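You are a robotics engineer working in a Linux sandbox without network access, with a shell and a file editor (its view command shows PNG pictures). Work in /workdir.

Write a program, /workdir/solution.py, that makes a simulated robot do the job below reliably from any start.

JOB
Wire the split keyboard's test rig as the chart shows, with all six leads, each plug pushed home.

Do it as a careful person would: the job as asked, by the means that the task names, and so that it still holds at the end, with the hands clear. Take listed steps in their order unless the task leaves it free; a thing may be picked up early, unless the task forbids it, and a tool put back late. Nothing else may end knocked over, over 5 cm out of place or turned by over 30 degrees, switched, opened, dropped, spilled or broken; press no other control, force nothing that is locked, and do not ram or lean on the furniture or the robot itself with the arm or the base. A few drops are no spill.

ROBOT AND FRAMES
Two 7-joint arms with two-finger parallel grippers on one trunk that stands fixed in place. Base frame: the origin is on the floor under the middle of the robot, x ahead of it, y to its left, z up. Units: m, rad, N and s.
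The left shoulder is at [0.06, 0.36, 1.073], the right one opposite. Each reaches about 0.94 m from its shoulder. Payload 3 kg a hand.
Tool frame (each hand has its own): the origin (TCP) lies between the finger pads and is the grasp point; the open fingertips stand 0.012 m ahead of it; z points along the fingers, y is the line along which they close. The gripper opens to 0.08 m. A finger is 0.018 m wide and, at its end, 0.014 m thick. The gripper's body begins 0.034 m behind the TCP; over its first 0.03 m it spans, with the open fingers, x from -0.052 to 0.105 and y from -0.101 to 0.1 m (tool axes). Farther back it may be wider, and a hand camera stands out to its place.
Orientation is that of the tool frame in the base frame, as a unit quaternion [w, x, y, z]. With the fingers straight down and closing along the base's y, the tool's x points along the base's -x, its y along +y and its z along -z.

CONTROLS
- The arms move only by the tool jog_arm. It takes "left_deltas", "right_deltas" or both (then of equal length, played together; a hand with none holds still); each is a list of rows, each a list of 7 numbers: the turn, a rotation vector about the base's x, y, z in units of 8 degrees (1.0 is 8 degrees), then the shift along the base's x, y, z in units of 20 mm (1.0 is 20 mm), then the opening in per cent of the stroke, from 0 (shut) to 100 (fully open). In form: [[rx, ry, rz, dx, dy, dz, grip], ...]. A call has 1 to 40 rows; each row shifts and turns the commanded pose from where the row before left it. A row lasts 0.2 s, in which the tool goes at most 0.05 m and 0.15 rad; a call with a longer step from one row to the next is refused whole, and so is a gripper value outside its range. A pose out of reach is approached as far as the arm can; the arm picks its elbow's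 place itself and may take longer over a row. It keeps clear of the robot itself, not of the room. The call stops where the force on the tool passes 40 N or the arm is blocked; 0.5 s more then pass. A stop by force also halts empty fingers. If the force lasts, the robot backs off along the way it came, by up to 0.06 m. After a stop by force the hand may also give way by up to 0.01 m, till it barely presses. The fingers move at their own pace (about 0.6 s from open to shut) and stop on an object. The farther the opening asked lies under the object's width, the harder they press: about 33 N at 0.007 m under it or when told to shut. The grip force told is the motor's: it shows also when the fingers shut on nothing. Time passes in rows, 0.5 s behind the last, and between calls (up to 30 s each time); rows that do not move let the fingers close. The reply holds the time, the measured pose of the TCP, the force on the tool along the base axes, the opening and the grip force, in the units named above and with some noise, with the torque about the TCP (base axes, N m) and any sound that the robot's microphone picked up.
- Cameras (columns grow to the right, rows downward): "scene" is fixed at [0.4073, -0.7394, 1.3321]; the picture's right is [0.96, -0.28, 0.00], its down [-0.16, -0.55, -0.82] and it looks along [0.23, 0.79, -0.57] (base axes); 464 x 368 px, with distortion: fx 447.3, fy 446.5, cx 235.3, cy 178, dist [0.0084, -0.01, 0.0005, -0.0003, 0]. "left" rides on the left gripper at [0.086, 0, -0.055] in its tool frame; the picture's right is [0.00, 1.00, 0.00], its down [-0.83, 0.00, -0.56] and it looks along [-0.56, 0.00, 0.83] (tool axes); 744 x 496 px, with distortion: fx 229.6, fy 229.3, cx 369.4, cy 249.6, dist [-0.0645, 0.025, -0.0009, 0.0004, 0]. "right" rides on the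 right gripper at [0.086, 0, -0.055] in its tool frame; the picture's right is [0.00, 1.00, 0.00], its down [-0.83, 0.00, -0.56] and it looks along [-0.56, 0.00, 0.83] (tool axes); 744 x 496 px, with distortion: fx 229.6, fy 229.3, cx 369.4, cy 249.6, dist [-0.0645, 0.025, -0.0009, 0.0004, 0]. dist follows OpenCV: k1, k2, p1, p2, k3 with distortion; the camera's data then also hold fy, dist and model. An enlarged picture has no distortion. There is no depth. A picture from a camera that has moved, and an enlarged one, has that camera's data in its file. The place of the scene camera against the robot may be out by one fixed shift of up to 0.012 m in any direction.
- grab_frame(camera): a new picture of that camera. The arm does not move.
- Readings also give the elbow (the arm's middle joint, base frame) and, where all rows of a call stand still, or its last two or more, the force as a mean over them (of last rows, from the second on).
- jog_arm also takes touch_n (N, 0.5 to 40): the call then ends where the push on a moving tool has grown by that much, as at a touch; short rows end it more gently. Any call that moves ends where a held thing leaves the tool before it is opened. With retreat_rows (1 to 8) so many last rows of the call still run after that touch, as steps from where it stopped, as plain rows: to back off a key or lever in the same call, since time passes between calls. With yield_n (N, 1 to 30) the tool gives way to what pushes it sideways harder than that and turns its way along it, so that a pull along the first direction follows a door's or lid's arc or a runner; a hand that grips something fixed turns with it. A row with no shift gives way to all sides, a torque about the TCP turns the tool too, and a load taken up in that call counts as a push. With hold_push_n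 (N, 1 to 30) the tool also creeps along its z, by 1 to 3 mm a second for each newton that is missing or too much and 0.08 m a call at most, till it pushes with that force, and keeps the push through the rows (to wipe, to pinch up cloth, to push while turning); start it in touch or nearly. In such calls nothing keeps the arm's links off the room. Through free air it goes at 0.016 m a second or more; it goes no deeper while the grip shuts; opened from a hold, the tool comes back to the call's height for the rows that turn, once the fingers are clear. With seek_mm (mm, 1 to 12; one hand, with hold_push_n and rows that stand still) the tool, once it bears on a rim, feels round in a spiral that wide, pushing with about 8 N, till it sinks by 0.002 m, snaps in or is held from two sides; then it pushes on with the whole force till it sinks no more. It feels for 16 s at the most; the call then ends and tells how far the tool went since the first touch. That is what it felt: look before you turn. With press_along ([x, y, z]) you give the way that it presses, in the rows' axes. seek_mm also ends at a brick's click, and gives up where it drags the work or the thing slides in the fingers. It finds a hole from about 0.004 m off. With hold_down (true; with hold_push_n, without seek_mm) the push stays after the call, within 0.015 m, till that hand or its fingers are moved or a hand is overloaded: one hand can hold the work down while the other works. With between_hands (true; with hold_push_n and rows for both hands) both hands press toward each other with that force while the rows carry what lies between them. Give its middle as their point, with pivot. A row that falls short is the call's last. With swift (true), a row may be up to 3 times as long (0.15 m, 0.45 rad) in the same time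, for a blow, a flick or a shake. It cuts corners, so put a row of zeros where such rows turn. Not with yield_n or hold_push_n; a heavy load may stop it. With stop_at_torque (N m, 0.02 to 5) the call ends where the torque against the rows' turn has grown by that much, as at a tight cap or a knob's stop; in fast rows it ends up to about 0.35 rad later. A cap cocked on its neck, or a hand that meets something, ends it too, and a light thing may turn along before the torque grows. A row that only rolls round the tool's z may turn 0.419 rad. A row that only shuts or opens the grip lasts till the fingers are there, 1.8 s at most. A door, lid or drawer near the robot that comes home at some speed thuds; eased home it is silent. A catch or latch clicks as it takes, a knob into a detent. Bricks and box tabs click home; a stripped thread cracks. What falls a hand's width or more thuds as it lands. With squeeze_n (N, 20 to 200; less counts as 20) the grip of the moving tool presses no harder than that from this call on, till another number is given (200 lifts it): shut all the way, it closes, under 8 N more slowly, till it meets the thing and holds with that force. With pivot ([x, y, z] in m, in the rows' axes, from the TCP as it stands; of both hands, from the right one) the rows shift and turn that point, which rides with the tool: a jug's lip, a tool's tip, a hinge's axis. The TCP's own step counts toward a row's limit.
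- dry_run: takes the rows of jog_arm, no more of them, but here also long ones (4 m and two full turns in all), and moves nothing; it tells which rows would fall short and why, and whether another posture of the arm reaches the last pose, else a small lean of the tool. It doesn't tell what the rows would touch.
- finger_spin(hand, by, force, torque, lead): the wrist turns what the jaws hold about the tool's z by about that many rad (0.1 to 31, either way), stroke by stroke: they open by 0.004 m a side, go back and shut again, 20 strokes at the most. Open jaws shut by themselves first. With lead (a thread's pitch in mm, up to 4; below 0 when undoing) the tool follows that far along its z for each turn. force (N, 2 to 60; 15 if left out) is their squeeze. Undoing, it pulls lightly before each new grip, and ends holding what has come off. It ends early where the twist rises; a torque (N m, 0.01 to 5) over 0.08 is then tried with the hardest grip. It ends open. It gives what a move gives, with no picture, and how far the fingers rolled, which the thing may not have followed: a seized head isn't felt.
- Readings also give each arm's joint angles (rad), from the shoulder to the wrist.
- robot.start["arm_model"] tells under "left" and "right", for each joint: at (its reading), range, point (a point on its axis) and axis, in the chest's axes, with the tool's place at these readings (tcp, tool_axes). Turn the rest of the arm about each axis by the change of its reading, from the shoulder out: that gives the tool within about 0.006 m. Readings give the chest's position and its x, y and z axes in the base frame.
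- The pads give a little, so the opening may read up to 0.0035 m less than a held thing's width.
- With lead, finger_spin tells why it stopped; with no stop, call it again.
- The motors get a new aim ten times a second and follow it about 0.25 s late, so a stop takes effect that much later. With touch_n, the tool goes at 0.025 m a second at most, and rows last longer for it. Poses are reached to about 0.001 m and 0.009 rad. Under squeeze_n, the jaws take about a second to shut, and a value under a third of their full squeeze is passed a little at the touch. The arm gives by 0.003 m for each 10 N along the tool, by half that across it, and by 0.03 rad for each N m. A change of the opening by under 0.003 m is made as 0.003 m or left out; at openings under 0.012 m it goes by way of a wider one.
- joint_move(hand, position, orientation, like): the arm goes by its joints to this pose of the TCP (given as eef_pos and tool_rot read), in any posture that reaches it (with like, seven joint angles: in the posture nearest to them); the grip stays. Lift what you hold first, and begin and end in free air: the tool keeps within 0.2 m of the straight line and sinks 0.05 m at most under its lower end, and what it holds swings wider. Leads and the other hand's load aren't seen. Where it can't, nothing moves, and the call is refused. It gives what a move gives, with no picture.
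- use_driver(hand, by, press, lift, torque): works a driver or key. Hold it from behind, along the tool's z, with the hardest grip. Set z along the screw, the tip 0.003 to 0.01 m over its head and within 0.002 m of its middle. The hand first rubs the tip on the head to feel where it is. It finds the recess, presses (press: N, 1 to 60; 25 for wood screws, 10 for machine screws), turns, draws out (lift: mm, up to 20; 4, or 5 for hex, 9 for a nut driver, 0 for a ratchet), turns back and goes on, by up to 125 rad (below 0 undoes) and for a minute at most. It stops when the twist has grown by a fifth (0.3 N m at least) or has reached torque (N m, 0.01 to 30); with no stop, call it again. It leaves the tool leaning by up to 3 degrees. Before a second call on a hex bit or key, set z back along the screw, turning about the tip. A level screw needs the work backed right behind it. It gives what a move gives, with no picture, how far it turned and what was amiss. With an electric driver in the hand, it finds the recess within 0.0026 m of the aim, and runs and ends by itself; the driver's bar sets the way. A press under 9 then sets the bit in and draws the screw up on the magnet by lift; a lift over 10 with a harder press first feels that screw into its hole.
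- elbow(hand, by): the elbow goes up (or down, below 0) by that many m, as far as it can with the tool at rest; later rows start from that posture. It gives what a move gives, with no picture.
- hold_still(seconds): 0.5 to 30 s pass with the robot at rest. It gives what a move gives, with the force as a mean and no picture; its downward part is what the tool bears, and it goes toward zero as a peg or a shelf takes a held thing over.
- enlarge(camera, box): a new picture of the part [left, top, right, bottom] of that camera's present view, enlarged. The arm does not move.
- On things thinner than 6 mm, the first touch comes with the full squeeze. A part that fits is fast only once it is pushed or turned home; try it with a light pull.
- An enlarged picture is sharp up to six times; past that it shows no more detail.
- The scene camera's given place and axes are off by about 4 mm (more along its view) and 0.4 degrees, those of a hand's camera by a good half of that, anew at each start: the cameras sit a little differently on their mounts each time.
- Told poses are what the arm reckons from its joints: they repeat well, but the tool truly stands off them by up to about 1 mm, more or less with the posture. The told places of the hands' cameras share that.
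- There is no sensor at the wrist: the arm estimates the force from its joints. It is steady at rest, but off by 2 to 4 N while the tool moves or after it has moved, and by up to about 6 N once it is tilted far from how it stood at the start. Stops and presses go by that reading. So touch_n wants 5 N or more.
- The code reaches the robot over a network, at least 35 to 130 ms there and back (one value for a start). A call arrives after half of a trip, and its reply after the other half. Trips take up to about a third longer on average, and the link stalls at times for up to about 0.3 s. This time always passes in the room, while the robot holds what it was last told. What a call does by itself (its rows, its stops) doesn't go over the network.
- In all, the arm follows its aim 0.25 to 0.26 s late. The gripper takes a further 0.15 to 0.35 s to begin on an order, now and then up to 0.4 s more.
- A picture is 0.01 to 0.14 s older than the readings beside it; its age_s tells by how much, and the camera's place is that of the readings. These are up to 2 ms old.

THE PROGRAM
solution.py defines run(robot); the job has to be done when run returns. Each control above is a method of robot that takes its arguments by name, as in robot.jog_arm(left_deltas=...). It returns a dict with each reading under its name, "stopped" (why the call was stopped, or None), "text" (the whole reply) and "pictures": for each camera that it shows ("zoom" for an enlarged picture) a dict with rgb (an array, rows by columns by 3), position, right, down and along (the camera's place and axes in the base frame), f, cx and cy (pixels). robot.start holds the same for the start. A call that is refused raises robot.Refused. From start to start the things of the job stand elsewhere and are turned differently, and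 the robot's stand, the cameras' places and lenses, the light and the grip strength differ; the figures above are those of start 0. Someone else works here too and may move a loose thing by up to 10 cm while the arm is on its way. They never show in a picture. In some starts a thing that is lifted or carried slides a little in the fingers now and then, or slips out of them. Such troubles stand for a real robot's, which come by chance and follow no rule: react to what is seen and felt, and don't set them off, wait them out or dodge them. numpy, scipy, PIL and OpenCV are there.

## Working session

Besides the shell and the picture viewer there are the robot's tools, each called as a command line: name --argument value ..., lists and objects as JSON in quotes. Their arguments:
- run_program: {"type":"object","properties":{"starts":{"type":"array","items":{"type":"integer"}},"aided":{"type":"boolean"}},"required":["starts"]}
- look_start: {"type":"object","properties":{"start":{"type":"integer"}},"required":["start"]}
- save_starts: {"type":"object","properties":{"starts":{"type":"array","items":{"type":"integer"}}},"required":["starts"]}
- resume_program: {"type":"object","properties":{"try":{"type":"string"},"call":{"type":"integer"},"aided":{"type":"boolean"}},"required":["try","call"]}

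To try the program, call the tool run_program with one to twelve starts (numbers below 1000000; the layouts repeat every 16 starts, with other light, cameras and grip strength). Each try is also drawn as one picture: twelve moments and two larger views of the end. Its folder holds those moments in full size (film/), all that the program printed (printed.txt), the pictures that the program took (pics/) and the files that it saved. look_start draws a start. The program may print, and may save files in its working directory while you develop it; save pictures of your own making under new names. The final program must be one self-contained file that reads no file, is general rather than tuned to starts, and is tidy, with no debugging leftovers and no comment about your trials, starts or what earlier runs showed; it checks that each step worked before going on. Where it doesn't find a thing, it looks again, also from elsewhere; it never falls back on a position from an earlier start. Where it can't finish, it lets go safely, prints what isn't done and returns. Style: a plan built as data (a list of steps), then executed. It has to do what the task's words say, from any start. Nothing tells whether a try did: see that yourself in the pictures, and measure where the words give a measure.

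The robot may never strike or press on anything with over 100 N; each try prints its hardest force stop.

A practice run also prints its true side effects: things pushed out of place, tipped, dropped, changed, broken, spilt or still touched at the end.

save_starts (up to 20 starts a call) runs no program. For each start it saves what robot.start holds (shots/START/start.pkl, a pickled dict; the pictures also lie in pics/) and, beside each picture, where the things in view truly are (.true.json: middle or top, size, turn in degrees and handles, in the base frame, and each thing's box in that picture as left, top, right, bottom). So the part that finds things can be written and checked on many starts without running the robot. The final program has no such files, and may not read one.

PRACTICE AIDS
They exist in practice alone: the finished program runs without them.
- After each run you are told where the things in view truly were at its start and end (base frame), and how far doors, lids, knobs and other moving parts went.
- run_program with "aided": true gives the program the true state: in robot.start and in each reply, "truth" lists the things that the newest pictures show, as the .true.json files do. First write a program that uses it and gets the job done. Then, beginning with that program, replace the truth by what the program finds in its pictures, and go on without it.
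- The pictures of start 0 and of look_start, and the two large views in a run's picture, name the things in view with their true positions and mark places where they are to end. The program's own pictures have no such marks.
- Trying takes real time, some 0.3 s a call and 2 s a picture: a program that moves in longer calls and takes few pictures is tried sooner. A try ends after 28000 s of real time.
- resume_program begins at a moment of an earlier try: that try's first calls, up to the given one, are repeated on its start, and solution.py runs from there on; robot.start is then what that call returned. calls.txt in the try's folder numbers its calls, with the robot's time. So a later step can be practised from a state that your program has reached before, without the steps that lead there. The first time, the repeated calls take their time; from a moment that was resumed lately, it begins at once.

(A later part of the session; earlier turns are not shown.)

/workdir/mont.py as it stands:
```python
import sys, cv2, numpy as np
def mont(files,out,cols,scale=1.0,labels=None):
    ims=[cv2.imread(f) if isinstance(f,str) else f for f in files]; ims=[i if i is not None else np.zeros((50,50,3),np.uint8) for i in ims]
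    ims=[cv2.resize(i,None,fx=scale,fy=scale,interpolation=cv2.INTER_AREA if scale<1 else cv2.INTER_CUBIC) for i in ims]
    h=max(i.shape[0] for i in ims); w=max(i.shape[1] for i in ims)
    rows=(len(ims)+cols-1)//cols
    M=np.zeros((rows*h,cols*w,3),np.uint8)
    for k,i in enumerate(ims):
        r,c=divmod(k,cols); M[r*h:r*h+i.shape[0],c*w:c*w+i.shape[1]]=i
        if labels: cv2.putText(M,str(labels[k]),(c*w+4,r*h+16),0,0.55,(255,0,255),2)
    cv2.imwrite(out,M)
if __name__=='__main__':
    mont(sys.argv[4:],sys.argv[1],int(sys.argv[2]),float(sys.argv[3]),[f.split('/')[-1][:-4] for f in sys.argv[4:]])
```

```bash
cd /workdir; ls -la . src; cat src/a_geometry.py src/b_vision.py
```

```text
.:
total 112
drwxr-xr-x  8 agent agent  4096 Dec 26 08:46 .
drwxr-xr-x 22 root  root   4096 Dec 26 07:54 ..
-rw-r--r--  1 agent agent  3459 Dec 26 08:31 base.py
-rw-r--r--  1 agent agent 10404 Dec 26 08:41 calib.pkl
-rw-r--r--  1 agent agent  1391 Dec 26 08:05 dev.py
-rw-r--r--  1 agent agent  1637 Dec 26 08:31 exp.py
-rw-r--r--  1 agent agent  2175 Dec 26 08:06 kin.py
-rw-r--r--  1 agent agent  1360 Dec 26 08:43 lib.py
-rw-r--r--  1 agent agent  2149 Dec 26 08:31 lib0.py
-rw-r--r--  1 agent agent  1310 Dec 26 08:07 lib1.py
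-rw-r--r--  1 agent agent   833 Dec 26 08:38 mont.py
drwxr-xr-x  2 agent agent  4096 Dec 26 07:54 pics
drwxr-xr-x 24 agent agent  4096 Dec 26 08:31 runs
drwxr-xr-x 18 agent agent  4096 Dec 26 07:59 shots
-rw-r--r--  1 agent agent  5096 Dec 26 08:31 solution.py
drwxr-xr-x  2 agent agent  4096 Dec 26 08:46 src
drwxr-xr-x  3 agent agent  4096 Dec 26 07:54 start0
-rw-r--r--  1 agent agent   847 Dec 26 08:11 t1.py
-rw-r--r--  1 agent agent   492 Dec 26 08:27 t2.py
-rw-r--r--  1 agent agent   589 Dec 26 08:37 t3.py
-rw-r--r--  1 agent agent  1191 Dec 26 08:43 t4.py
-rw-r--r--  1 agent agent  1719 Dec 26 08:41 t5.py
-rw-r--r--  1 agent agent   957 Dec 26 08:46 t6.py
-rw-r--r--  1 agent agent  1898 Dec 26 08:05 tri.py
drwxr-xr-x  2 agent agent  4096 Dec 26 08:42 view

src:
total 52
drwxr-xr-x 2 agent agent  4096 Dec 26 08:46 .
drwxr-xr-x 8 agent agent  4096 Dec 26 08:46 ..
-rw-r--r-- 1 agent agent  1717 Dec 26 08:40 a_geometry.py
-rw-r--r-- 1 agent agent  8289 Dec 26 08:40 b_vision.py
-rw-r--r-- 1 agent agent  8741 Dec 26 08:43 c_plugs.py
-rw-r--r-- 1 agent agent 14696 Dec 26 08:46 d_arm.py
"""Wires the split keyboard's test rig: six leads, twelve plugs, each pushed home."""
from collections import namedtuple
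from dataclasses import dataclass, field

import cv2
import numpy as np
from scipy.optimize import least_squares
from scipy.spatial.transform import Rotation

X, Y, Z = np.eye(3)
HANDS = ("left", "right")
SIDE = {"left": 1, "right": -1}


# ---------------------------------------------------------------- geometry

def unit(v):
    return v / np.linalg.norm(v, axis=-1, keepdims=True)


def turn(axis, degrees):
    return Rotation.from_rotvec(np.radians(degrees) * axis).as_matrix()


def turn_between(a, b):
    """The rotation vector that takes attitude a to attitude b."""
    return Rotation.from_matrix(b @ np.swapaxes(a, -1, -2)).as_rotvec()


def attitude(azimuth, tilt, roll=0.0):
    """Fingers down, rolled about themselves, then tilted towards the azimuth (degrees)."""
    return turn(Z, azimuth) @ turn(Y, -tilt) @ turn(Z, roll) @ np.diag([-1.0, 1.0, -1.0])


def heading(v):
    return np.degrees(np.arctan2(v[1], v[0]))


def wrap(degrees):
    return (degrees + 180) % 360 - 180


def at_height(p, z):
    return np.array([p[0], p[1], z])


# ---------------------------------------------------------------- the rig

SOCKETS = {   # by ring colour, from left to right
    "red": ("left POWER", "tester POWER L", "tester POWER R", "right POWER"),
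    "yellow": ("left SCAN", "tester SCAN L", "tester SCAN R", "right SCAN"),
    "white": ("left USB", "tester USB"),
    "blue": ("left LINK", "right LINK"),
}
FRONT_ROW = ("left POWER", "left SCAN", "left USB", "left LINK", "tester SCAN L", "tester USB",
             "tester SCAN R", "right LINK", "right SCAN", "right POWER")


# ---------------------------------------------------------------- pictures

MAT_TINT = np.array([0.885, 1.0, 0.935], np.float32)   # the bench mat under white light
RING_RADIUS = 0.0096
RING_LOOK = {   # the mix of channels that sets a ring off from its box, and its hole's half sizes
    "red": ((1, -1, 0), (0.0036, 0.0036)),
    "yellow": ((0.5, 0.5, -1), (0.0022, 0.0022)),
    "blue": ((-1, 0, 1), (0.0022, 0.0022)),
    "white": ((0.33, 0.33, 0.33), (0.0026, 0.0064)),
}
CIRCLE = np.array([[np.cos(a), np.sin(a), 0] for a in np.arange(24) * np.pi / 12])


def ramp(value, low, high):
    return np.clip((value - low) / (high - low), 0, 1)


class View:
    """A hand camera's picture, with the camera's place and with colours relative to the mat."""

    def __init__(self, picture, hand, tool_axes, mount=np.zeros(6), mat=None):
        self.hand, self.tool_axes, self.rgb = hand, tool_axes, picture["rgb"]
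        self.told_place = np.array(picture["position"], float)
        self.told_axes = np.array([picture[k] for k in ("right", "down", "along")], float).T
        self.focal = np.array([picture["f"], picture.get("fy", picture["f"])], float)
        self.centre = np.array([picture["cx"], picture["cy"]], float)
        dist = picture.get("dist")
        self.dist = np.zeros(5) if dist is None else np.array(dist, float)
        self.mat, self.maps = mat, {}
        self.remount(mount)

    def remount(self, mount):
        """Corrects the camera's place by a shift and a turn, both in tool axes."""
        self.place = self.told_place + self.tool_axes @ mount[:3]
        self.axes = Rotation.from_rotvec(self.tool_axes @ mount[3:]).as_matrix() @ self.told_axes

    def project(self, points):
        p = (np.asarray(points) - self.place) @ self.axes
        depth = np.maximum(p[..., 2], 1e-3)
        x, y = p[..., 0] / depth, p[..., 1] / depth
        k1, k2, p1, p2, k3 = self.dist
        r = np.minimum(x * x + y * y, 9.0)
        gain = 1 + r * (k1 + r * (k2 + r * k3))
        bent = np.stack([x * gain + 2 * p1 * x * y + p2 * (r + 2 * x * x),
                         y * gain + p1 * (r + 2 * y * y) + 2 * p2 * x * y], -1)
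        return self.centre + self.focal * bent

    def shows(self, points, border=0):
        uv = self.project(points)
        return ((uv >= border) & (uv <= np.array(self.rgb.shape[1::-1]) - 1 - border)).all(-1)

    def sample(self, image, points):
        """The image's values where a two-dimensional array of points is seen."""
        uv = np.clip(self.project(points), -9, 9999).astype(np.float32)
        return cv2.remap(image, uv[..., 0], uv[..., 1], cv2.INTER_LINEAR)

    def balanced(self):
        if "balanced" not in self.maps:
            smooth = cv2.GaussianBlur(self.rgb.astype(np.float32), (0, 0), 0.4 + self.focal[0] / 1200)
            self.maps["balanced"] = smooth * (MAT_TINT / self.mat).astype(np.float32)
        return self.maps["balanced"]

    def colour(self, name):
        """For each pixel, from 0 to 1, how much it has that lead's colour."""
        if name not in self.maps:
            r, g, b = np.moveaxis(self.balanced(), -1, 0)
            top = np.maximum(np.maximum(r, g), b)
            low = np.minimum(np.minimum(r, g), b)
            if name == "red":
                score = ramp((r - g - 0.6 * np.maximum(g - b, 0)) / (top + 0.25), 0.06, 0.30)
            elif name == "yellow":
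                score = ramp((np.minimum(r, g) - b) / (top + 0.25), 0.05, 0.21)
            elif name == "blue":
                score = ramp((b - (r + g) / 2) / (top + 0.25), 0.12, 0.32)
            else:
                neutral = 1 - ramp((top - low) / (top + 0.25), 0.12, 0.22)
                score = neutral * ramp(low - 4.0 * np.maximum(g - (r + b) / 2, 0), 0.70, 1.15)
            self.maps[name] = score.astype(np.float32)
        return self.maps[name]


def level_grid(low, high, z, step):
    xs, ys = np.arange(low[0], high[0], step), np.arange(low[1], high[1], step)
    return np.stack(np.meshgrid(xs, ys, [z], indexing="ij"), -1)[:, :, 0]


def mat_colour(view, low, high, z):
    """The colour that most of that part of the bench has."""
    grid = level_grid(low, high, z, 0.004)
    return np.median(view.sample(view.rgb, grid)[view.shows(grid)], axis=0)


def find_rings(view, colour, low, high, z, step=0.001):
    """The socket rings of one colour in a level rectangle, best first, as (likeness, centre)."""
    grid = level_grid(low, high, z, step)
    rgb = view.sample(view.balanced(), grid)
    weights, hole = RING_LOOK[colour]
    tint = rgb @ np.array(weights, np.float32)
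    reach = int(0.0125 / step)
    x, y = np.mgrid[-reach:reach + 1, -reach:reach + 1] * step
    radius = np.hypot(x, y)
    slot = np.maximum(abs(x) - hole[0], abs(y) - hole[1]) if hole[0] != hole[1] else radius - hole[0]
    model = ((1 - ramp(radius - RING_RADIUS, -0.001, 0.001)) * ramp(slot, -0.001, 0.001)).astype(np.float32)
    likeness = np.nan_to_num(cv2.matchTemplate(tint, model, cv2.TM_CCOEFF_NORMED))
    peaks = (likeness > 0.72) & (likeness == cv2.dilate(likeness, np.ones((reach, reach), np.uint8)))
    found = []
    for i, j in zip(*np.nonzero(peaks[1:-1, 1:-1])):
        patch = likeness[i:i + 3, j:j + 3].astype(float)
        shift = [(a - c) / (2 * (a - 2 * b + c) - 1e-9) for a, b, c in (patch[:, 1], patch[1])]
        centre = grid[i + 1 + reach, j + 1 + reach] + step * np.array(shift + [0])
        rim = view.sample(view.colour(colour), centre + 0.0078 * CIRCLE[None])[0]
        around = view.sample(view.balanced(), centre + 0.0122 * CIRCLE[None])[0]
        if np.sort(rim)[1] > 0.4 and np.median(around[:, 1]) < 1.25 * np.median(view.sample(
                view.balanced(), centre + 0.0078 * CIRCLE[None])[0].max(-1)) / 1.5:
            found.append((patch[1, 1], centre))
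    return sorted(found, key=lambda ring: -ring[0])


def adjust(sightings, sockets, top):
    """Fits the sockets' places, their height and both cameras' mounts to (view, socket, pixel) sightings."""
    names = list(sockets)
    views = list({id(view): view for view, _, _ in sightings}.values())
    seen = [([names.index(name) for v, name, _ in sightings if v is view],
             np.array([uv for v, _, uv in sightings if v is view])) for view in views]

    def unpack(x):
        places = np.c_[x[13:].reshape(-1, 2), np.full(len(names), x[12])]
        return dict(zip(HANDS, x[:12].reshape(2, 6))), places

    def misfit(x):
        mounts, places = unpack(x)
        parts = [x[:12] / np.tile([0.003] * 3 + [0.005] * 3, 2), [(x[12] - top) / 0.01]]
        for view, (index, pixels) in zip(views, seen):
            view.remount(mounts[view.hand])
            parts.append((view.project(places[index]) - pixels).ravel() / 0.5)
        return np.concatenate(parts)

    guess = np.r_[np.zeros(12), top, np.array([sockets[name][:2] for name in names]).ravel()]
    best = least_squares(misfit, guess, loss="soft_l1", x_scale=0.001, max_nfev=25)
    error = np.median(np.abs(misfit(best.x)[13:])) * 0.5
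    mounts, places = unpack(best.x)
    return mounts, dict(zip(names, places)), error


def identify(views, low, high, top):
    """Names the rings that the views agree on. Returns the sockets and their sightings, or None."""
    sockets, sightings = {}, []
    for colour, names in SOCKETS.items():
        groups = []
        for view in views:
            for likeness, centre in find_rings(view, colour, low, high, top):
                group = next((g for g in groups if np.linalg.norm(g[0][2] - centre) < 0.014), None)
                if group is None:
                    groups.append(group := [])
                group.append((likeness, view, centre))
        groups = sorted((g for g in groups if len(g) > 1), key=lambda g: -sum(r[0] for r in g))[:len(names)]
        if len(groups) < len(names):
            return None
        for name, group in zip(names, sorted(groups, key=lambda g: -g[0][2][1])):
            sockets[name] = np.median([centre for _, _, centre in group], axis=0)
            sightings += [(view, name, view.project(centre)) for _, view, centre in group]
    row = np.array([sockets[name] for name in FRONT_ROW])
    in_order = np.all(np.diff(row[:, 1]) < -0.025) and np.ptp(row[:, 0]) < 0.06
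    return (sockets, sightings) if in_order else None
```

```bash
cd /workdir; cat src/c_plugs.py src/d_arm.py
```

```text
# ---------------------------------------------------------------- plugs

Shape = namedtuple("Shape", "pin body wide thin")   # lengths of pin and body, the body's half sizes
SHAPES = {
    "red": Shape(0.009, 0.026, 0.006, 0.006),
    "yellow": Shape(0.014, 0.025, 0.0055, 0.0055),
    "blue": Shape(0.014, 0.025, 0.0055, 0.0055),
    "white": Shape(0.009, 0.026, 0.008, 0.0045),
}
RELIEF = 0.011   # the sleeve between body and cord


@dataclass
class Plug:
    colour: str
    place: np.ndarray    # the middle of the body
    axes: np.ndarray     # columns: towards the pin, across the wide side, across the thin side
    quality: float = 0.0

    @property
    def shape(self):
        return SHAPES[self.colour]

    @property
    def along(self):
        return self.axes[:, 0]

    @property
    def is_round(self):
        return self.shape.wide == self.shape.thin

    @property
    def tip(self):
        return self.place + self.along * (self.shape.body / 2 + self.shape.pin)

    def moved(self, shift, axes):
        return Plug(self.colour, shift + axes @ self.place, axes @ self.axes, self.quality)

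    def parts(self):
        """The corners of the body, the relief and the pin."""
        pin, body, wide, thin = self.shape
        disc = CIRCLE[:, [2, 0, 1]]
        square = np.array([[0, a * u, b * v] for a in (-1, 1) for b in (-1, 1) for u, v in ((1, 0.8), (0.9, 1))])
        section = disc * wide if self.is_round else square * [0, wide, thin]
        front, back = X * body / 2, -X * body / 2
        parts = (np.r_[section + front, section + back],
                 np.r_[disc * 0.0037 + back, disc * 0.0025 + back - X * RELIEF],
                 np.r_[section * 0.75 + front, section * 0.75 + front + X * pin])
        return [self.place + part @ self.axes.T for part in parts]


def plug_axes(azimuth, pitch, roll=0.0):
    """Axes of a plug that points at the azimuth and by the pitch downwards (degrees; arrays allowed)."""
    angles = np.stack(np.broadcast_arrays(azimuth, pitch, roll), -1)
    return Rotation.from_euler("ZYX", angles, degrees=True).as_matrix()


def plug_likeness(view, colour, places, alongs):
    """For many guessed plugs: how well the colour fills body and relief and stays out of their surround."""
    shape = SHAPES[colour]
    half, edge = shape.body / 2, shape.wide + 0.003
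    inside = [(a, b) for a in np.linspace(-half + 0.002, half - 0.002, 5) for b in (-0.0034, 0, 0.0034)]
    inside += [(-half - a, 0) for a in (0.003, 0.006, 0.009, 0.012, 0.016)]
    outside = [(a, b) for a in np.linspace(-half, half, 4) for b in (-edge, edge)]
    outside += [(-half - a, b) for a in (0.007, 0.012) for b in (-0.006, 0.006)]
    outside += [(half + 0.006, b) for b in (-0.004, 0, 0.004)] if colour != "white" else \
        [(half + 0.014, b) for b in (-0.003, 0, 0.003)]
    spots = np.array(inside + outside)
    weights = np.r_[np.full(len(inside), 1 / len(inside)), np.full(len(outside), -1 / len(outside))]
    across = unit(np.cross(alongs, places - view.place) + 1e-9)
    points = places[:, None] + spots[:, :1] * alongs[:, None] + spots[:, 1:] * across[:, None]
    return np.concatenate([view.sample(view.colour(colour), points[k:k + 20000]) @ weights
                           for k in range(0, len(points), 20000)])


def spot_plugs(view, colour, low, high, z):
    """Plugs that seem to lie level at that height in a rectangle, best first."""
    grid = level_grid(low, high, z, 0.001)
    thickness = cv2.distanceTransform((view.sample(view.colour(colour), grid) > 0.5).astype(np.uint8),
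                                      cv2.DIST_L2, 3)
    thick = (thickness > 3.2) & (cv2.dilate(thickness, np.ones((21, 21), np.uint8)) < 17)
    places = grid[::2, ::2][thick[::2, ::2]]
    if not len(places):
        return []
    axes = plug_axes(np.arange(0, 360, 10), 0)
    scores = plug_likeness(view, colour, np.repeat(places, len(axes), 0),
                           np.tile(axes[:, :, 0], (len(places), 1))).reshape(len(places), -1)
    plugs = []
    for k in np.argsort(-scores.max(1)):
        if scores[k].max() < 0.55:
            break
        plug = Plug(colour, places[k], axes[scores[k].argmax()], scores[k].max())
        if all(np.linalg.norm(((plug.place - p.place) @ p.axes / [0.028, 0.010, 1])) > 1 for p in plugs):
            plugs.append(plug)
    return plugs


def outline(view, plug):
    """Points on the plug's outline in the view, with their outward directions in the picture."""
    parts = plug.parts()
    pixels = [view.project(part).astype(np.float32) for part in parts]
    hulls = [cv2.convexHull(uv, returnPoints=False)[:, 0] for uv in pixels]
    points, normals = [], []
    for k, count in ((0, 56), (1, 20)):
        loop = np.r_[hulls[k], hulls[k][0]]
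        corners, sides = parts[k][loop], np.diff(pixels[k][loop], axis=0).astype(float)
        lengths = np.linalg.norm(sides, axis=1) + 1e-9
        ends = np.cumsum(lengths)
        marks = (np.arange(count) + 0.5) / count * ends[-1]
        side = np.searchsorted(ends, marks)
        share = 1 - (ends[side] - marks) / lengths[side]
        point = corners[side] + share[:, None] * (corners[side + 1] - corners[side])
        hiding = [1 - k] + ([] if plug.is_round else [2])
        free = [all(cv2.pointPolygonTest(pixels[m][hulls[m]], tuple(uv), False) < 0 for m in hiding)
                for uv in view.project(point)]
        points.append(point[free])
        normals.append((sides[side] / lengths[side, None])[free][:, ::-1] * [1, -1])
    return np.concatenate(points), np.concatenate(normals)


def edge_offsets(view, plug, reach):
    """How far (m) the colour's edge lies outside each outline point, its weight, and its change with the pose."""
    points, normals = outline(view, plug)
    uv = view.project(points)
    slopes = np.stack([((view.project(points + 1e-4 * axis) - uv) * normals).sum(1) / 1e-4 for axis in (X, Y, Z)], -1)
    scale = np.linalg.norm(slopes, axis=1, keepdims=True) + 1e-6
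    steps = np.linspace(-1.5, 1.5, 37) * reach
    line = np.clip(uv[:, None] + (steps * scale)[..., None] * normals[:, None], -9, 9999).astype(np.float32)
    profile = cv2.remap(view.colour(plug.colour), line[..., 0], line[..., 1], cv2.INTER_LINEAR)
    kernel = np.r_[np.ones(6), 0, -np.ones(6)].astype(np.float32)[None] / 6
    drop = cv2.filter2D(profile, -1, kernel)[:, 6:-6]
    best = (drop * (1 - 0.3 * (steps[6:-6] / reach) ** 2)).argmax(1)
    strength = drop[np.arange(len(best)), best]
    near = np.maximum(drop - 0.7 * strength[:, None], 0) * (abs(np.arange(25) - best[:, None]) < 4)
    offsets = (near * steps[6:-6]).sum(1) / (near.sum(1) + 1e-9)
    outward = slopes / scale
    return offsets, ramp(strength, 0.2, 0.6), np.c_[outward, np.cross(points - plug.place, outward)]


def fit_plug(views, plug, freedom=np.eye(6), reaches=(4, 4, 3, 3, 2, 2, 1.5, 1.5, 1.2, 1.2)):
    """Fits the plug's outline to the views. The rows of freedom are the shifts and turns it may make."""
    damping = np.diag([0.05] * 3 + [2e-5] * 3)
    for reach in reaches:
        offsets, weights, slopes = map(np.concatenate, zip(*(edge_offsets(v, plug, reach / 1000) for v in views)))
        slopes, step = slopes @ freedom.T, np.zeros(len(freedom))
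        for _ in range(3):
            trust = weights / (1 + ((offsets - slopes @ step) / (0.00035 * reach)) ** 2)
            step = np.linalg.solve(slopes.T * trust @ slopes + freedom @ damping @ freedom.T, slopes.T @ (trust * offsets))
        step = step @ freedom
        plug = Plug(plug.colour, plug.place + step[:3], Rotation.from_rotvec(step[3:]).as_matrix() @ plug.axes)
    plug.quality = min(np.mean(weights * (1 - ramp(abs(offsets), 0.0004, 0.001)))
                       for offsets, weights, _ in (edge_offsets(v, plug, 0.0012) for v in views))
    return plug


def measure_plug(views, guess):
    """The plug's full pose from two or more views; the guess has to be right as seen from the first."""
    sight = unit(guess.place - views[0].place)
    grid = np.meshgrid(np.arange(-0.004, 0.05, 0.003), np.arange(-20, 21, 10), np.arange(-15, 76, 15))
    lift, swing, pitch = (g.ravel() for g in grid)
    places = guess.place + lift[:, None] * sight / sight[2]
    axes = plug_axes(heading(guess.along) + swing, pitch)
    scores = sum(plug_likeness(view, guess.colour, places, axes[:, :, 0]) for view in views)
    starts = [k for k in (np.where(pitch == p, scores, -9).argmax() for p in np.unique(pitch))]
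    starts = sorted(starts, key=lambda k: -scores[k])[:2]
    rolls = (0,) if guess.is_round else (0, 45, 90, 135)
    fits = [fit_plug(views, Plug(guess.colour, places[k], axes[k] @ turn(X, roll))) for k in starts for roll in rolls]
    return max(fits, key=lambda plug: plug.quality)


# ---------------------------------------------------------------- arms

STROKE = 0.08
UPRIGHT = [np.array([0.3, 0.6, 0.0, 1.9, 0.0, 0.9, roll]) for roll in (1.2, -0.8, -2.8)]
WRIST_OVER = [np.array([0.3, 0.8, lean, 1.7, -2.4, 0.45, -0.5]) for lean in (0.0, 0.5, -0.5)]


class Setback(Exception):
    """Something did not work out; the step may be tried afresh."""


def block(xs, ys, zs, spacing=0.012):
    ticks = [np.linspace(a, b, max(2, int(abs(b - a) / spacing) + 1)) for a, b in (xs, ys, zs)]
    points = np.stack(np.meshgrid(*ticks, indexing="ij"), -1).reshape(-1, 3)
    return points[np.any([np.isin(points[:, k], ends) for k, ends in enumerate((xs, ys, zs))], axis=0)]


HAND_BODY = np.concatenate([
    block((-0.016, 0.016), (-0.100, 0.100), (-0.035, -0.045)),            # palm
    block((-0.024, 0.024), (-0.102, 0.102), (-0.055, -0.100), 0.02),
    block((-0.052, -0.029), (-0.018, 0.018), (-0.047, -0.082)),           # box opposite the camera
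    [[x, y, z] for x, z in ((0.093, -0.050), (0.107, -0.069), (0.075, -0.059), (0.088, -0.082), (0.055, -0.075))
     for y in (-0.014, 0, 0.014)],                                        # camera
    *[CIRCLE[::2] * 0.044 + [0, 0, z] for z in (-0.111, -0.15)]])         # wrist


def finger_corners(gap):
    """Points on the two fingers in the tool frame, one array for each."""
    finger = np.array([[x, gap / 2 + share * thick, z] for z, thick in ((0.012, 0.014), (-0.007, 0.015), (-0.021, 0.020),
                                                                       (-0.035, 0.026))
                       for x in (-0.009, 0, 0.009) for share in (0, 0.5, 1)])
    return finger, finger * [1, -1, 1]


def box_distance(points, boxes):
    """For each set of points, how far it stays out of all boxes (low and high corners)."""
    points = points[..., None, :].astype(np.float32)
    return np.maximum(boxes[:, 0] - points, points - boxes[:, 1]).max(-1).min((-1, -2))


class Kinematics:
    def __init__(self, start, hand):
        model = start["arm_model"][hand]
        chest, origin = np.array(start["chest axes"], float), np.array(start["chest position"], float)
        self.zero, self.range = np.array(model["at"], float), np.array(model["range"], float)
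        self.points = np.array(model["point"]) @ chest + origin
        self.axes = unit(np.array(model["axis"]) @ chest)
        self.tcp = np.array(model["tcp"]) @ chest + origin
        self.tool = Rotation.from_matrix((np.array(model["tool_axes"]) @ chest).T).as_matrix()
        self.cross = np.cross(np.eye(3), self.axes[:, None])

    def forward(self, joints):
        """For rows of joint angles: the tool's places and axes, and the joints' points and axes."""
        spin, shift = np.tile(np.eye(3), (len(joints), 1, 1)), np.zeros((len(joints), 3))
        points, axes = [], []
        for k, angle in enumerate((joints - self.zero).T[:, :, None, None]):
            points.append(spin @ self.points[k] + shift)
            axes.append(spin @ self.axes[k])
            spin = spin @ (np.eye(3) + np.sin(angle) * self.cross[k] + (1 - np.cos(angle)) * self.cross[k] @ self.cross[k])
            shift = points[k] - spin @ self.points[k]
        return spin @ self.tcp + shift, spin @ self.tool, np.stack(points, 1), np.stack(axes, 1)

    def inverse(self, places, tools, seeds):
        """Joint angles near the seeds for rows of poses, and a strain for each: infinite where out of reach."""
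        joints, low, high = np.array(seeds, float), self.range[:, 0] + 0.06, self.range[:, 1] - 0.06
        low[3] = 0.6
        for n in range(45):
            place, tool, points, axes = self.forward(joints)
            error = np.c_[places - place, 0.3 * turn_between(tool, tools)]
            if n == 44 or (n > 15 and abs(error).max() < 2e-4):
                break
            ease = np.clip(np.minimum(joints - low, high - joints) / 0.3, 0.05, 1)
            jacobian = np.concatenate([np.cross(axes, place[:, None] - points), 0.3 * axes], 2).transpose(0, 2, 1)
            wish = (n < 15) * (0.1 * (seeds - joints) + 0.15 * (1 - ease) * np.sign(low + high - 2 * joints))
            weighted = (jacobian * ease[:, None]).transpose(0, 2, 1)
            rest = error[..., None] - jacobian @ wish[..., None]
            step = wish + (weighted @ np.linalg.solve(jacobian @ weighted + 3e-4 * np.eye(6), rest))[..., 0]
            joints = np.clip(joints + step / np.maximum(1, abs(step).max(1, keepdims=True) / 0.5), low, high)
        tight = 1 - np.clip(np.minimum(joints - low, high - joints) / 0.4, 0, 1)
        strain = (tight ** 2).sum(1) + 0.15 * joints[:, 2] ** 2
        return joints, np.where(abs(error).max(1) < 5e-4, strain, np.inf)

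    def bulges(self, joints):
        """The middles of balls that wrap the wrist and the forearm."""
        place, tool, points, axes = self.forward(joints)
        wrist, elbow = points[:, 5], points[:, 3]
        return np.stack([place - 0.2 * tool[:, :, 2], wrist + 0.04 * axes[:, 5], wrist - 0.04 * axes[:, 5],
                         0.7 * wrist + 0.3 * elbow, 0.35 * wrist + 0.65 * elbow, elbow], 1)


class Hand:
    """One arm with its gripper and camera."""

    def __init__(self, station, name):
        self.station, self.name = station, name
        self.kinematics = Kinematics(station.readings, name)
        self.opening = self.gap
        self.mount, self.mat = np.zeros(6), None
        self.held = None    # the plug between the fingers, in the tool frame

    def reading(self, key):
        return np.array(self.station.readings[f"{self.name}_{key}"], float)

    @property
    def place(self):
        return self.reading("eef_pos")

    @property
    def axes(self):
        return Rotation.from_quat(np.roll(self.reading("tool_rot"), -1)).as_matrix()

    @property
    def joints(self):
        return self.reading("joint angles")

    @property
    def gap(self):
        return float(self.reading("finger_gap"))

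    def clearance(self, places, tools, joints=None, gap=None):
        """For rows of poses, the room (m) that is left beyond a safe margin."""
        boxes, bench = self.station.obstacles(), self.station.bench
        fingers = np.concatenate(finger_corners(self.gap if gap is None else gap))
        body, fingers = (places[:, None] + part @ tools.transpose(0, 2, 1) for part in (HAND_BODY, fingers))
        room = [box_distance(body, boxes) - 0.003, body[..., 2].min(1) - bench - 0.014,
                box_distance(fingers, boxes) - 0.001, fingers[..., 2].min(1) - bench + 0.004]
        if joints is not None:
            balls = self.kinematics.bulges(joints)
            room += [box_distance(balls, boxes) - 0.06, balls[..., 2].min(1) - bench - 0.07]
        return np.min(room, axis=0)

    def postures(self, places, tools, seeds, gap=None):
        """For rows of poses, the easiest joint angles and their strain: infinite where there are none that clear."""
        count = len(seeds)
        places, tools = np.repeat(places, count, 0), np.repeat(tools, count, 0)
        joints, strain = self.kinematics.inverse(places, tools, np.tile(seeds, (len(places) // count, 1)))
        found = np.isfinite(strain)
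        if found.any():
            strain[found] += np.where(self.clearance(places[found], tools[found], joints[found], gap) > 0, 0, np.inf)
        best = strain.reshape(-1, count).argmin(1) + np.arange(0, len(strain), count)
        return joints[best], strain[best]

    def jog(self, *poses, pace=0.04, opening=None, **options):
        """Straight moves through (place, axes) poses. Returns why the move was stopped, if it was."""
        self.opening = self.opening if opening is None else opening
        grip, rows = float(np.clip(100 * self.opening / STROKE, 0, 100)), []
        place, axes = self.place, self.axes
        for next_place, next_axes in poses or [(place, axes)]:
            shift, spin = next_place - place, turn_between(axes, next_axes)
            count = int(max(np.linalg.norm(shift) / pace, np.linalg.norm(spin) / 0.14)) + 1
            rows += [np.r_[spin / count / np.radians(8), shift / count / 0.02, grip].tolist()] * count
            place, axes = next_place, next_axes
        for first in range(0, len(rows), 40):
            stopped = self.station.call("jog_arm", **{f"{self.name}_deltas": rows[first:first + 40]}, **options)
            if stopped:
                return stopped
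        return None

    def glide(self, *poses, **options):
        """A jog through free air that has to arrive."""
        self.confirm(self.jog(*poses, **options), poses[-1][0])

    def swing(self, place, axes, seeds):
        """A move by the joints, by way of higher poses if the direct way is not clear."""
        start, start_axes = self.place, self.axes
        for rise in (0, 0.07, 0.15):
            height = max(start[2], place[2]) + rise
            places = np.array([at_height(start, height), at_height(place, height)] if rise else [start, place])
            first, first_strain = self.postures(places[:1], start_axes[None], [self.joints])
            second, second_strain = self.postures(places[1:], axes[None], seeds)
            if np.isinf(second_strain[0]) or (rise and np.isinf(first_strain[0])):
                continue
            path = np.linspace(first[0] if rise else self.joints, second[0], 16)[1:]
            if self.clearance(*self.kinematics.forward(path)[:2], path).min() < 0.004:
                continue
            if rise:
                self.glide((places[0], start_axes))
            self.confirm(self.station.call(
                "joint_move", hand=self.name, position=places[1].tolist(), like=second[0].tolist(),
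                orientation=np.roll(Rotation.from_matrix(axes).as_quat(), 1).tolist()), places[1])
            if rise:
                self.glide((place, axes))
            return
        raise Setback(f"the {self.name} arm has no clear way")

    def go(self, place, axes, seeds, opening=None):
        """To a pose in free air: straight if the arm can keep its posture, else by the joints."""
        shares = np.linspace(0, 1, 9)[1:, None]
        places = self.place + shares * (place - self.place)
        tools = Rotation.from_rotvec(shares * turn_between(self.axes, axes)).as_matrix() @ self.axes
        joints, strain = self.postures(places, tools, [self.joints], opening)
        upright = (joints[-1, 4] > -1.2) == (seeds[0][4] > -1.2)
        if strain.max() < 1.0 and upright and abs(np.diff(np.r_[[self.joints], joints], axis=0)).max() < 0.4:
            return self.glide((place, axes), opening=opening)
        self.swing(place, axes, seeds)
        if opening is not None and abs(opening - self.opening) > 0.001:
            self.jog(opening=opening)

    def confirm(self, stopped, place):
        if self.held and self.gap < 0.005:
            self.held = None
            raise Setback("the plug slipped out of the fingers")
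        if stopped or np.linalg.norm(self.place - place) > 0.01:
            raise Setback(f"the {self.name} arm fell short: {stopped}")

    def picture(self, around=None, size=0.045):
        """The camera's whole view, or an enlargement of what lies within the size of the points."""
        if around is None:
            picture = self.station.robot.grab_frame(camera=self.name)["pictures"][self.name]
        else:
            lens = self.lens()
            uv = lens.project(np.asarray(around)[:, None] + size * np.r_[np.eye(3), -np.eye(3)]).reshape(-1, 2)
            limit = np.array(lens.rgb.shape[1::-1])
            low = np.clip(uv.min(0), 0, limit - 40)
            high = np.clip(uv.max(0), low + 40, limit)
            box = [int(v) for v in np.r_[low, high]]
            picture = self.station.robot.enlarge(camera=self.name, box=box)["pictures"]["zoom"]
        return View(picture, self.name, self.axes, self.mount, self.mat)

    def lens(self):
        """The camera as it stands now, without a new picture."""
        start = self.station.robot.start
        picture = dict(start["pictures"][self.name])
        spin = self.axes @ Rotation.from_quat(np.roll(start[f"{self.name}_tool_rot"], -1)).as_matrix().T
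        picture["position"] = self.place + spin @ (np.array(picture["position"]) - start[f"{self.name}_eef_pos"])
        picture.update({key: spin @ picture[key] for key in ("right", "down", "along")})
        return View(picture, self.name, self.axes, self.mount)


class Station:
    """The robot, and what it knows of the bench and the rig."""

    def __init__(self, robot):
        self.robot, self.readings = robot, robot.start
        self.hands = {name: Hand(self, name) for name in HANDS}
        self.sockets = {}       # name: the middle of its mouth
        self.filled = set()     # the sockets that hold their plug
        self.top = 0.78         # the height of the rig's boxes, until it is measured

    @property
    def bench(self):
        return self.top - 0.04

    @property
    def middle(self):
        return self.sockets["tester USB"]

    def call(self, tool, **arguments):
        try:
            self.readings = getattr(self.robot, tool)(**arguments)
        except self.robot.Refused as refusal:
            raise Setback(f"{tool} was refused: {refusal}") from refusal
        return self.readings["stopped"]

    def row(self, socket):
        """The front-row sockets of the box that has this socket, from left to right."""
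        return np.array([self.sockets[name] for name in FRONT_ROW if name.split()[0] == socket.split()[0]])

    def obstacles(self):
        """Boxes (low and high corners) around the rig, the plugs in it and the furniture beside it."""
        if not self.sockets:
            return np.array([[[0.3, -1, 0], [2, 1, self.top + 0.03]]], np.float32)
        x, y, top = self.middle
        boxes = [((x + 0.13, y - 0.3, 0), (2, 2, top + 0.24)),                  # the charts
                 ((x - 0.12, -2, 0), (2, y - 0.40, top + 0.20)),                # the cabinet
                 ((x, -2, 0), (2, y - 0.45, top + 0.35)),                       # what stands on it
                 ((x - 0.25, y + 0.31, 0), (2, 2, top - 0.012))]                # the tray and its neighbours
        for name in ("left", "tester", "right"):
            row = self.row(name)
            low, high = row.min(0), row.max(0)
            boxes.append(((low[0] - 0.019, low[1] - 0.026, 0), (2, high[1] + 0.026, top)))
            if name != "tester":
                boxes.append(((low[0] + 0.03, low[1] - 0.01, 0), (2, high[1] + 0.01, top + 0.016)))
        boxes += [(self.sockets[name] - [0.007, 0.008, 0], self.sockets[name] + [0.007, 0.008, 0.04])
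                  for name in self.filled]
        return np.array(boxes, np.float32)
```

```bash
cd /workdir; cat lib.py; cat t6.py; cat base.py; cat exp.py; ls runs
```

```text
import glob
exec(''.join(open(f).read() for f in sorted(glob.glob('/workdir/src/[a-e]_*.py'))))
import pickle, time, json
from mont import mont
np.set_printoptions(precision=4,suppress=True,linewidth=170)
def q2R(q): return Rotation.from_quat([q[1],q[2],q[3],q[0]]).as_matrix()
SURV=(16,17,18,19,20,22,24,25,28,29,30,31)
def survey(s):
    L=pickle.load(open(f'/workdir/runs/006_start{s}/survey.pkl','rb'))
    V=[View(l['pic'],l['h'],q2R(l['rot'])) for l in L]
    c=np.array(L[1]['pos'])
    for k in (0,6):
        m=mat_colour(V[k+1],c+[-0.06,-0.15,0],c+[0.1,0.15,0],0.74)
        for v in V[k:k+6]: v.mat=m
    T={}
    for l in L:
        tr=l['truth']; tr=tr['things'] if isinstance(tr,dict) else tr
        for t in tr:
            if 'plug' in t['name']: T[tuple(t['centre'])]=t
    return V,list(T.values())
def draw(v,plugs,im=None):
    im=v.rgb[:,:,::-1].copy() if im is None else im
    for p in plugs:
        P,N=outline(v,p)
        for u in v.project(P): cv2.circle(im,(int(u[0]*8),int(u[1]*8)),8,(255,0,255),-1,cv2.LINE_AA,3)
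        a,b=v.project([p.place,p.tip]); cv2.line(im,tuple(a.astype(int).tolist()),tuple(b.astype(int).tolist()),(0,0,0),1)
    return im
def ppr(p):
    e=Rotation.from_matrix(p.axes).as_euler('ZYX',degrees=True)
    return '%s (%.4f %.4f %.4f) az %.0f pitch %.1f roll %.0f q %.2f'%(p.colour,*p.place,*e,p.quality)
from lib import *
C=pickle.load(open('calib.pkl','rb'))
class R: pass
for s in (19,17,16,31):
    r=R(); r.start=pickle.load(open(f'shots/{s%16}/start.pkl','rb')); st=Station(r); st.sockets=C[s][1]
    print(s,st.middle)
    names=FRONT_ROW+('tester POWER L','tester POWER R')
    for h in HANDS:
      for phi in (68,75):
        t0=time.time()
        P=np.array([st.sockets[n]+[-0.0075,0,0.018] for n in names]); A=np.array([attitude(0,phi,180)]*12)
        q,e=st.hands[h].postures(P,A,WRIST_OVER,0.02)
        print(' ',h,phi,np.array2string(e,precision=1),(st.hands[h].clearance(P,A,q,0.02)*1000).round(0)[[0,5,9,10]],'%.2f'%(time.time()-t0))
      print('    ',q[5].round(2))
      for az,x in ((0,-0.07),(180,-0.15)):
        ys=np.arange(0.3,-0.31,-0.06); P=np.array([st.middle+[x,y,-0.024] for y in ys]); A=np.array([attitude(az,15,0)]*len(P))
        q,e=st.hands[h].postures(P,A,UPRIGHT,0.02); print('   pick',az,np.array2string(e,precision=1))
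import numpy as np, cv2, time, pickle
from scipy.spatial.transform import Rotation as Rot
DOWN=np.array([[-1,0,0],[0,1,0],[0,0,-1.]])
def Rx(a): return Rot.from_rotvec([np.radians(a),0,0]).as_matrix()
def Ry(a): return Rot.from_rotvec([0,np.radians(a),0]).as_matrix()
def Rz(a): return Rot.from_rotvec([0,0,np.radians(a)]).as_matrix()
def q2R(q): return Rot.from_quat([q[1],q[2],q[3],q[0]]).as_matrix()
def R2q(R):
    q=Rot.from_matrix(R).as_quat(); return [q[3],q[0],q[1],q[2]]
class Bot:
    verbose=False
    def __init__(s,robot):
        s.r=robot; s.last=robot.start; s.grip={h:robot.start[h+'_finger_gap']/0.08*100 for h in('left','right')}; s.log=[]
    def pose(s,h): return np.array(s.last[h+'_eef_pos']),q2R(s.last[h+'_tool_rot'])
    def call(s,name,**k):
        t=time.time(); o=getattr(s.r,name)(**k)
        if 'left_eef_pos' in o: s.last=o
        if s.verbose: print(name,'real %.1f'%(time.time()-t),'t',o.get('time_s'),'stopped',o.get('stopped'),'pics',list(o.get('pictures',{})),flush=True)
        return o
    def move(s,h,p,R=None,grip=None,step=0.03,turn=0.12,**k):
        p0,R0=s.pose(h); R=R0 if R is None else R
        if grip is not None: s.grip[h]=grip
        d=np.array(p)-p0; w=Rot.from_matrix(R@R0.T).as_rotvec()
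        n=int(max(1,np.ceil(np.linalg.norm(d)/step),np.ceil(np.linalg.norm(w)/turn)))
        row=list(w/n/np.radians(8))+list(d/n/0.02)+[min(100,s.grip[h])]
        while n>0:
            o=s.call('jog_arm',**{h+'_deltas':[[float(v) for v in row]]*min(n,40)},**k); n-=40
        p1,R1=s.pose(h)
        if s.verbose: print('  at',p1.round(4),'err',((p1-p)*1000).round(1),np.degrees(Rot.from_matrix(R1@R.T).magnitude()).round(2),'F',o[h+'_wrist_force'],'gap',o[h+'_finger_gap'],'q',o[h+'_joint angles'])
        return o
def project(pic,P):
    P=np.atleast_2d(P)-pic['position']
    x=P@pic['right']/(P@pic['along']); y=P@pic['down']/(P@pic['along'])
    k1,k2,p1,p2,k3=pic.get('dist',[0]*5) if pic.get('dist') is not None else [0]*5
    r=x*x+y*y; g=1+k1*r+k2*r*r+k3*r**3
    return np.c_[pic['cx']+pic['f']*(x*g+2*p1*x*y+p2*(r+2*x*x)),pic['cy']+pic.get('fy',pic['f'])*(y*g+p1*(r+2*y*y)+2*p2*x*y)]
def rot(ax,a):
    x,y,z=ax; K=np.array([[0,-z,y],[z,0,-x],[-y,x,0]]); return np.eye(3)+np.sin(a)*K+(1-np.cos(a))*K@K
class Arm:
    def __init__(s,start,h):
        m=start['arm_model'][h]; s.at=np.array(m['at']); s.rng=np.array(m['range'])
        s.pt=np.array(m['point'])+start['chest position']; s.ax=np.array(m['axis']); s.ax/=np.linalg.norm(s.ax,axis=1)[:,None]
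        s.tcp=np.array(m['tcp'])+start['chest position']; s.R=Rot.from_matrix(np.array(m['tool_axes']).T).as_matrix()
    def fk(s,q):
        R=np.eye(3); t=np.zeros(3); P=[];A=[]
        for i in range(7):
            P.append(R@s.pt[i]+t); A.append(R@s.ax[i])
            r=rot(s.ax[i],q[i]-s.at[i]); t=t+R@(s.pt[i]-r@s.pt[i]); R=R@r
        return R@s.tcp+t,R@s.R,np.array(P),np.array(A)
    def jac(s,q):
        p,R,P,A=s.fk(q); return p,R,np.r_[np.cross(A,p-P).T,A.T]
    def ik(s,p,R,q,n=60):
        q=np.array(q,float)
        for i in range(n):
            p0,R0,J=s.jac(q); e=np.r_[p-p0,Rot.from_matrix(R@R0.T).as_rotvec()]
            if np.linalg.norm(e)<1e-4: return q
            d=J.T@np.linalg.solve(J@J.T+1e-3*np.eye(6)*min(1,np.linalg.norm(e)*10),e); d*=min(1,0.4/np.abs(d).max())
            q=np.clip(q+d,s.rng[:,0]+0.03,s.rng[:,1]-0.03)
        return None
def att(az,tilt,roll): return Rz(az)@Ry(-tilt)@Rz(roll)@DOWN
import os
def run(robot):
    b=Bot(robot); arms={h:Arm(robot.start,h) for h in ('left','right')}
    print(os.getcwd())
    def look(): return b.call('enlarge',camera='scene',box=[60,0,420,300])
    def jm(h,q):
        p,R=arms[h].fk(q)[:2]
        b.call('joint_move',hand=h,position=[float(v) for v in p],orientation=[float(v) for v in R2q(R)],like=[float(v) for v in q])
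    h='left'; arm=arms[h]; sg=1
    b.move('right',[0.35,-0.45,1.15],DOWN)
    tr=robot.start['truth']; tr=tr['things'] if isinstance(tr,dict) else tr
    t=max((t for t in tr if t['name']=='red plug'),key=lambda t:t['centre'][1])
    az=t['yaw']+90; az=(az+90)%180-90; d=Rz(az)@[1,0,0]
    G=np.array(t['centre'][:2]+[0])+d*(0.023-0.009-0.017)
    q=arm.ik(G+[0,0,0.85],att(az,20,0),[.3,.6,0,1.9,-.3,.5,.6]); jm(h,q)
    b.move(h,G+[0,0,0.78],att(az,20,0),grip=34)
    b.move(h,G+[0,0,0.7535])
    o=b.call('jog_arm',**{h+'_deltas':[[0,0,0,0,0,0,0]]}); b.grip[h]=0; print(o[h+'_finger_gap'],o[h+'_eef_pos'])
    P=G-d*0.06
    b.move(h,P+[0,0,0.90],att(az,20,0),step=0.02); look()
    b.move(h,P+[0,0,1.0],att(az,40,0),step=0.02); look()
    b.move(h,P+[0,0,1.1],att(az,60,0),step=0.02); look()
    b.move(h,P+[0,0,1.17],att(az,60,0),step=0.02); look()
    b.move(h,P+[0,0,1.17],att(0,10,0),step=0.02); look()
    q=np.array(b.last[h+'_joint angles'])
    for rr in (0,60,120,170): q=arm.ik(P+[0,0,1.17],att(15*sg,12,-rr*sg),q)
    jm(h,q); look()
    q1=arm.ik(P+[0,0,1.12],att(0,68,-180),[.3,.79,0,1.72,-2.58,.46,-.35]); print(q,q1); jm(h,q1); look()
    b.move(h,P+[0.04,0,0.98],step=0.02); look()
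    b.move(h,[G[0]+0.10,G[1]-0.05,0.85],step=0.02); look()
002_start0
003_start0
004_start0
005_start0
005_start16
005_start32
006_start16
006_start17
006_start18
006_start19
006_start20
006_start22
006_start24
006_start25
006_start28
006_start29
006_start30
006_start31
007_start0
007_start1
007_start13
007_start6
```

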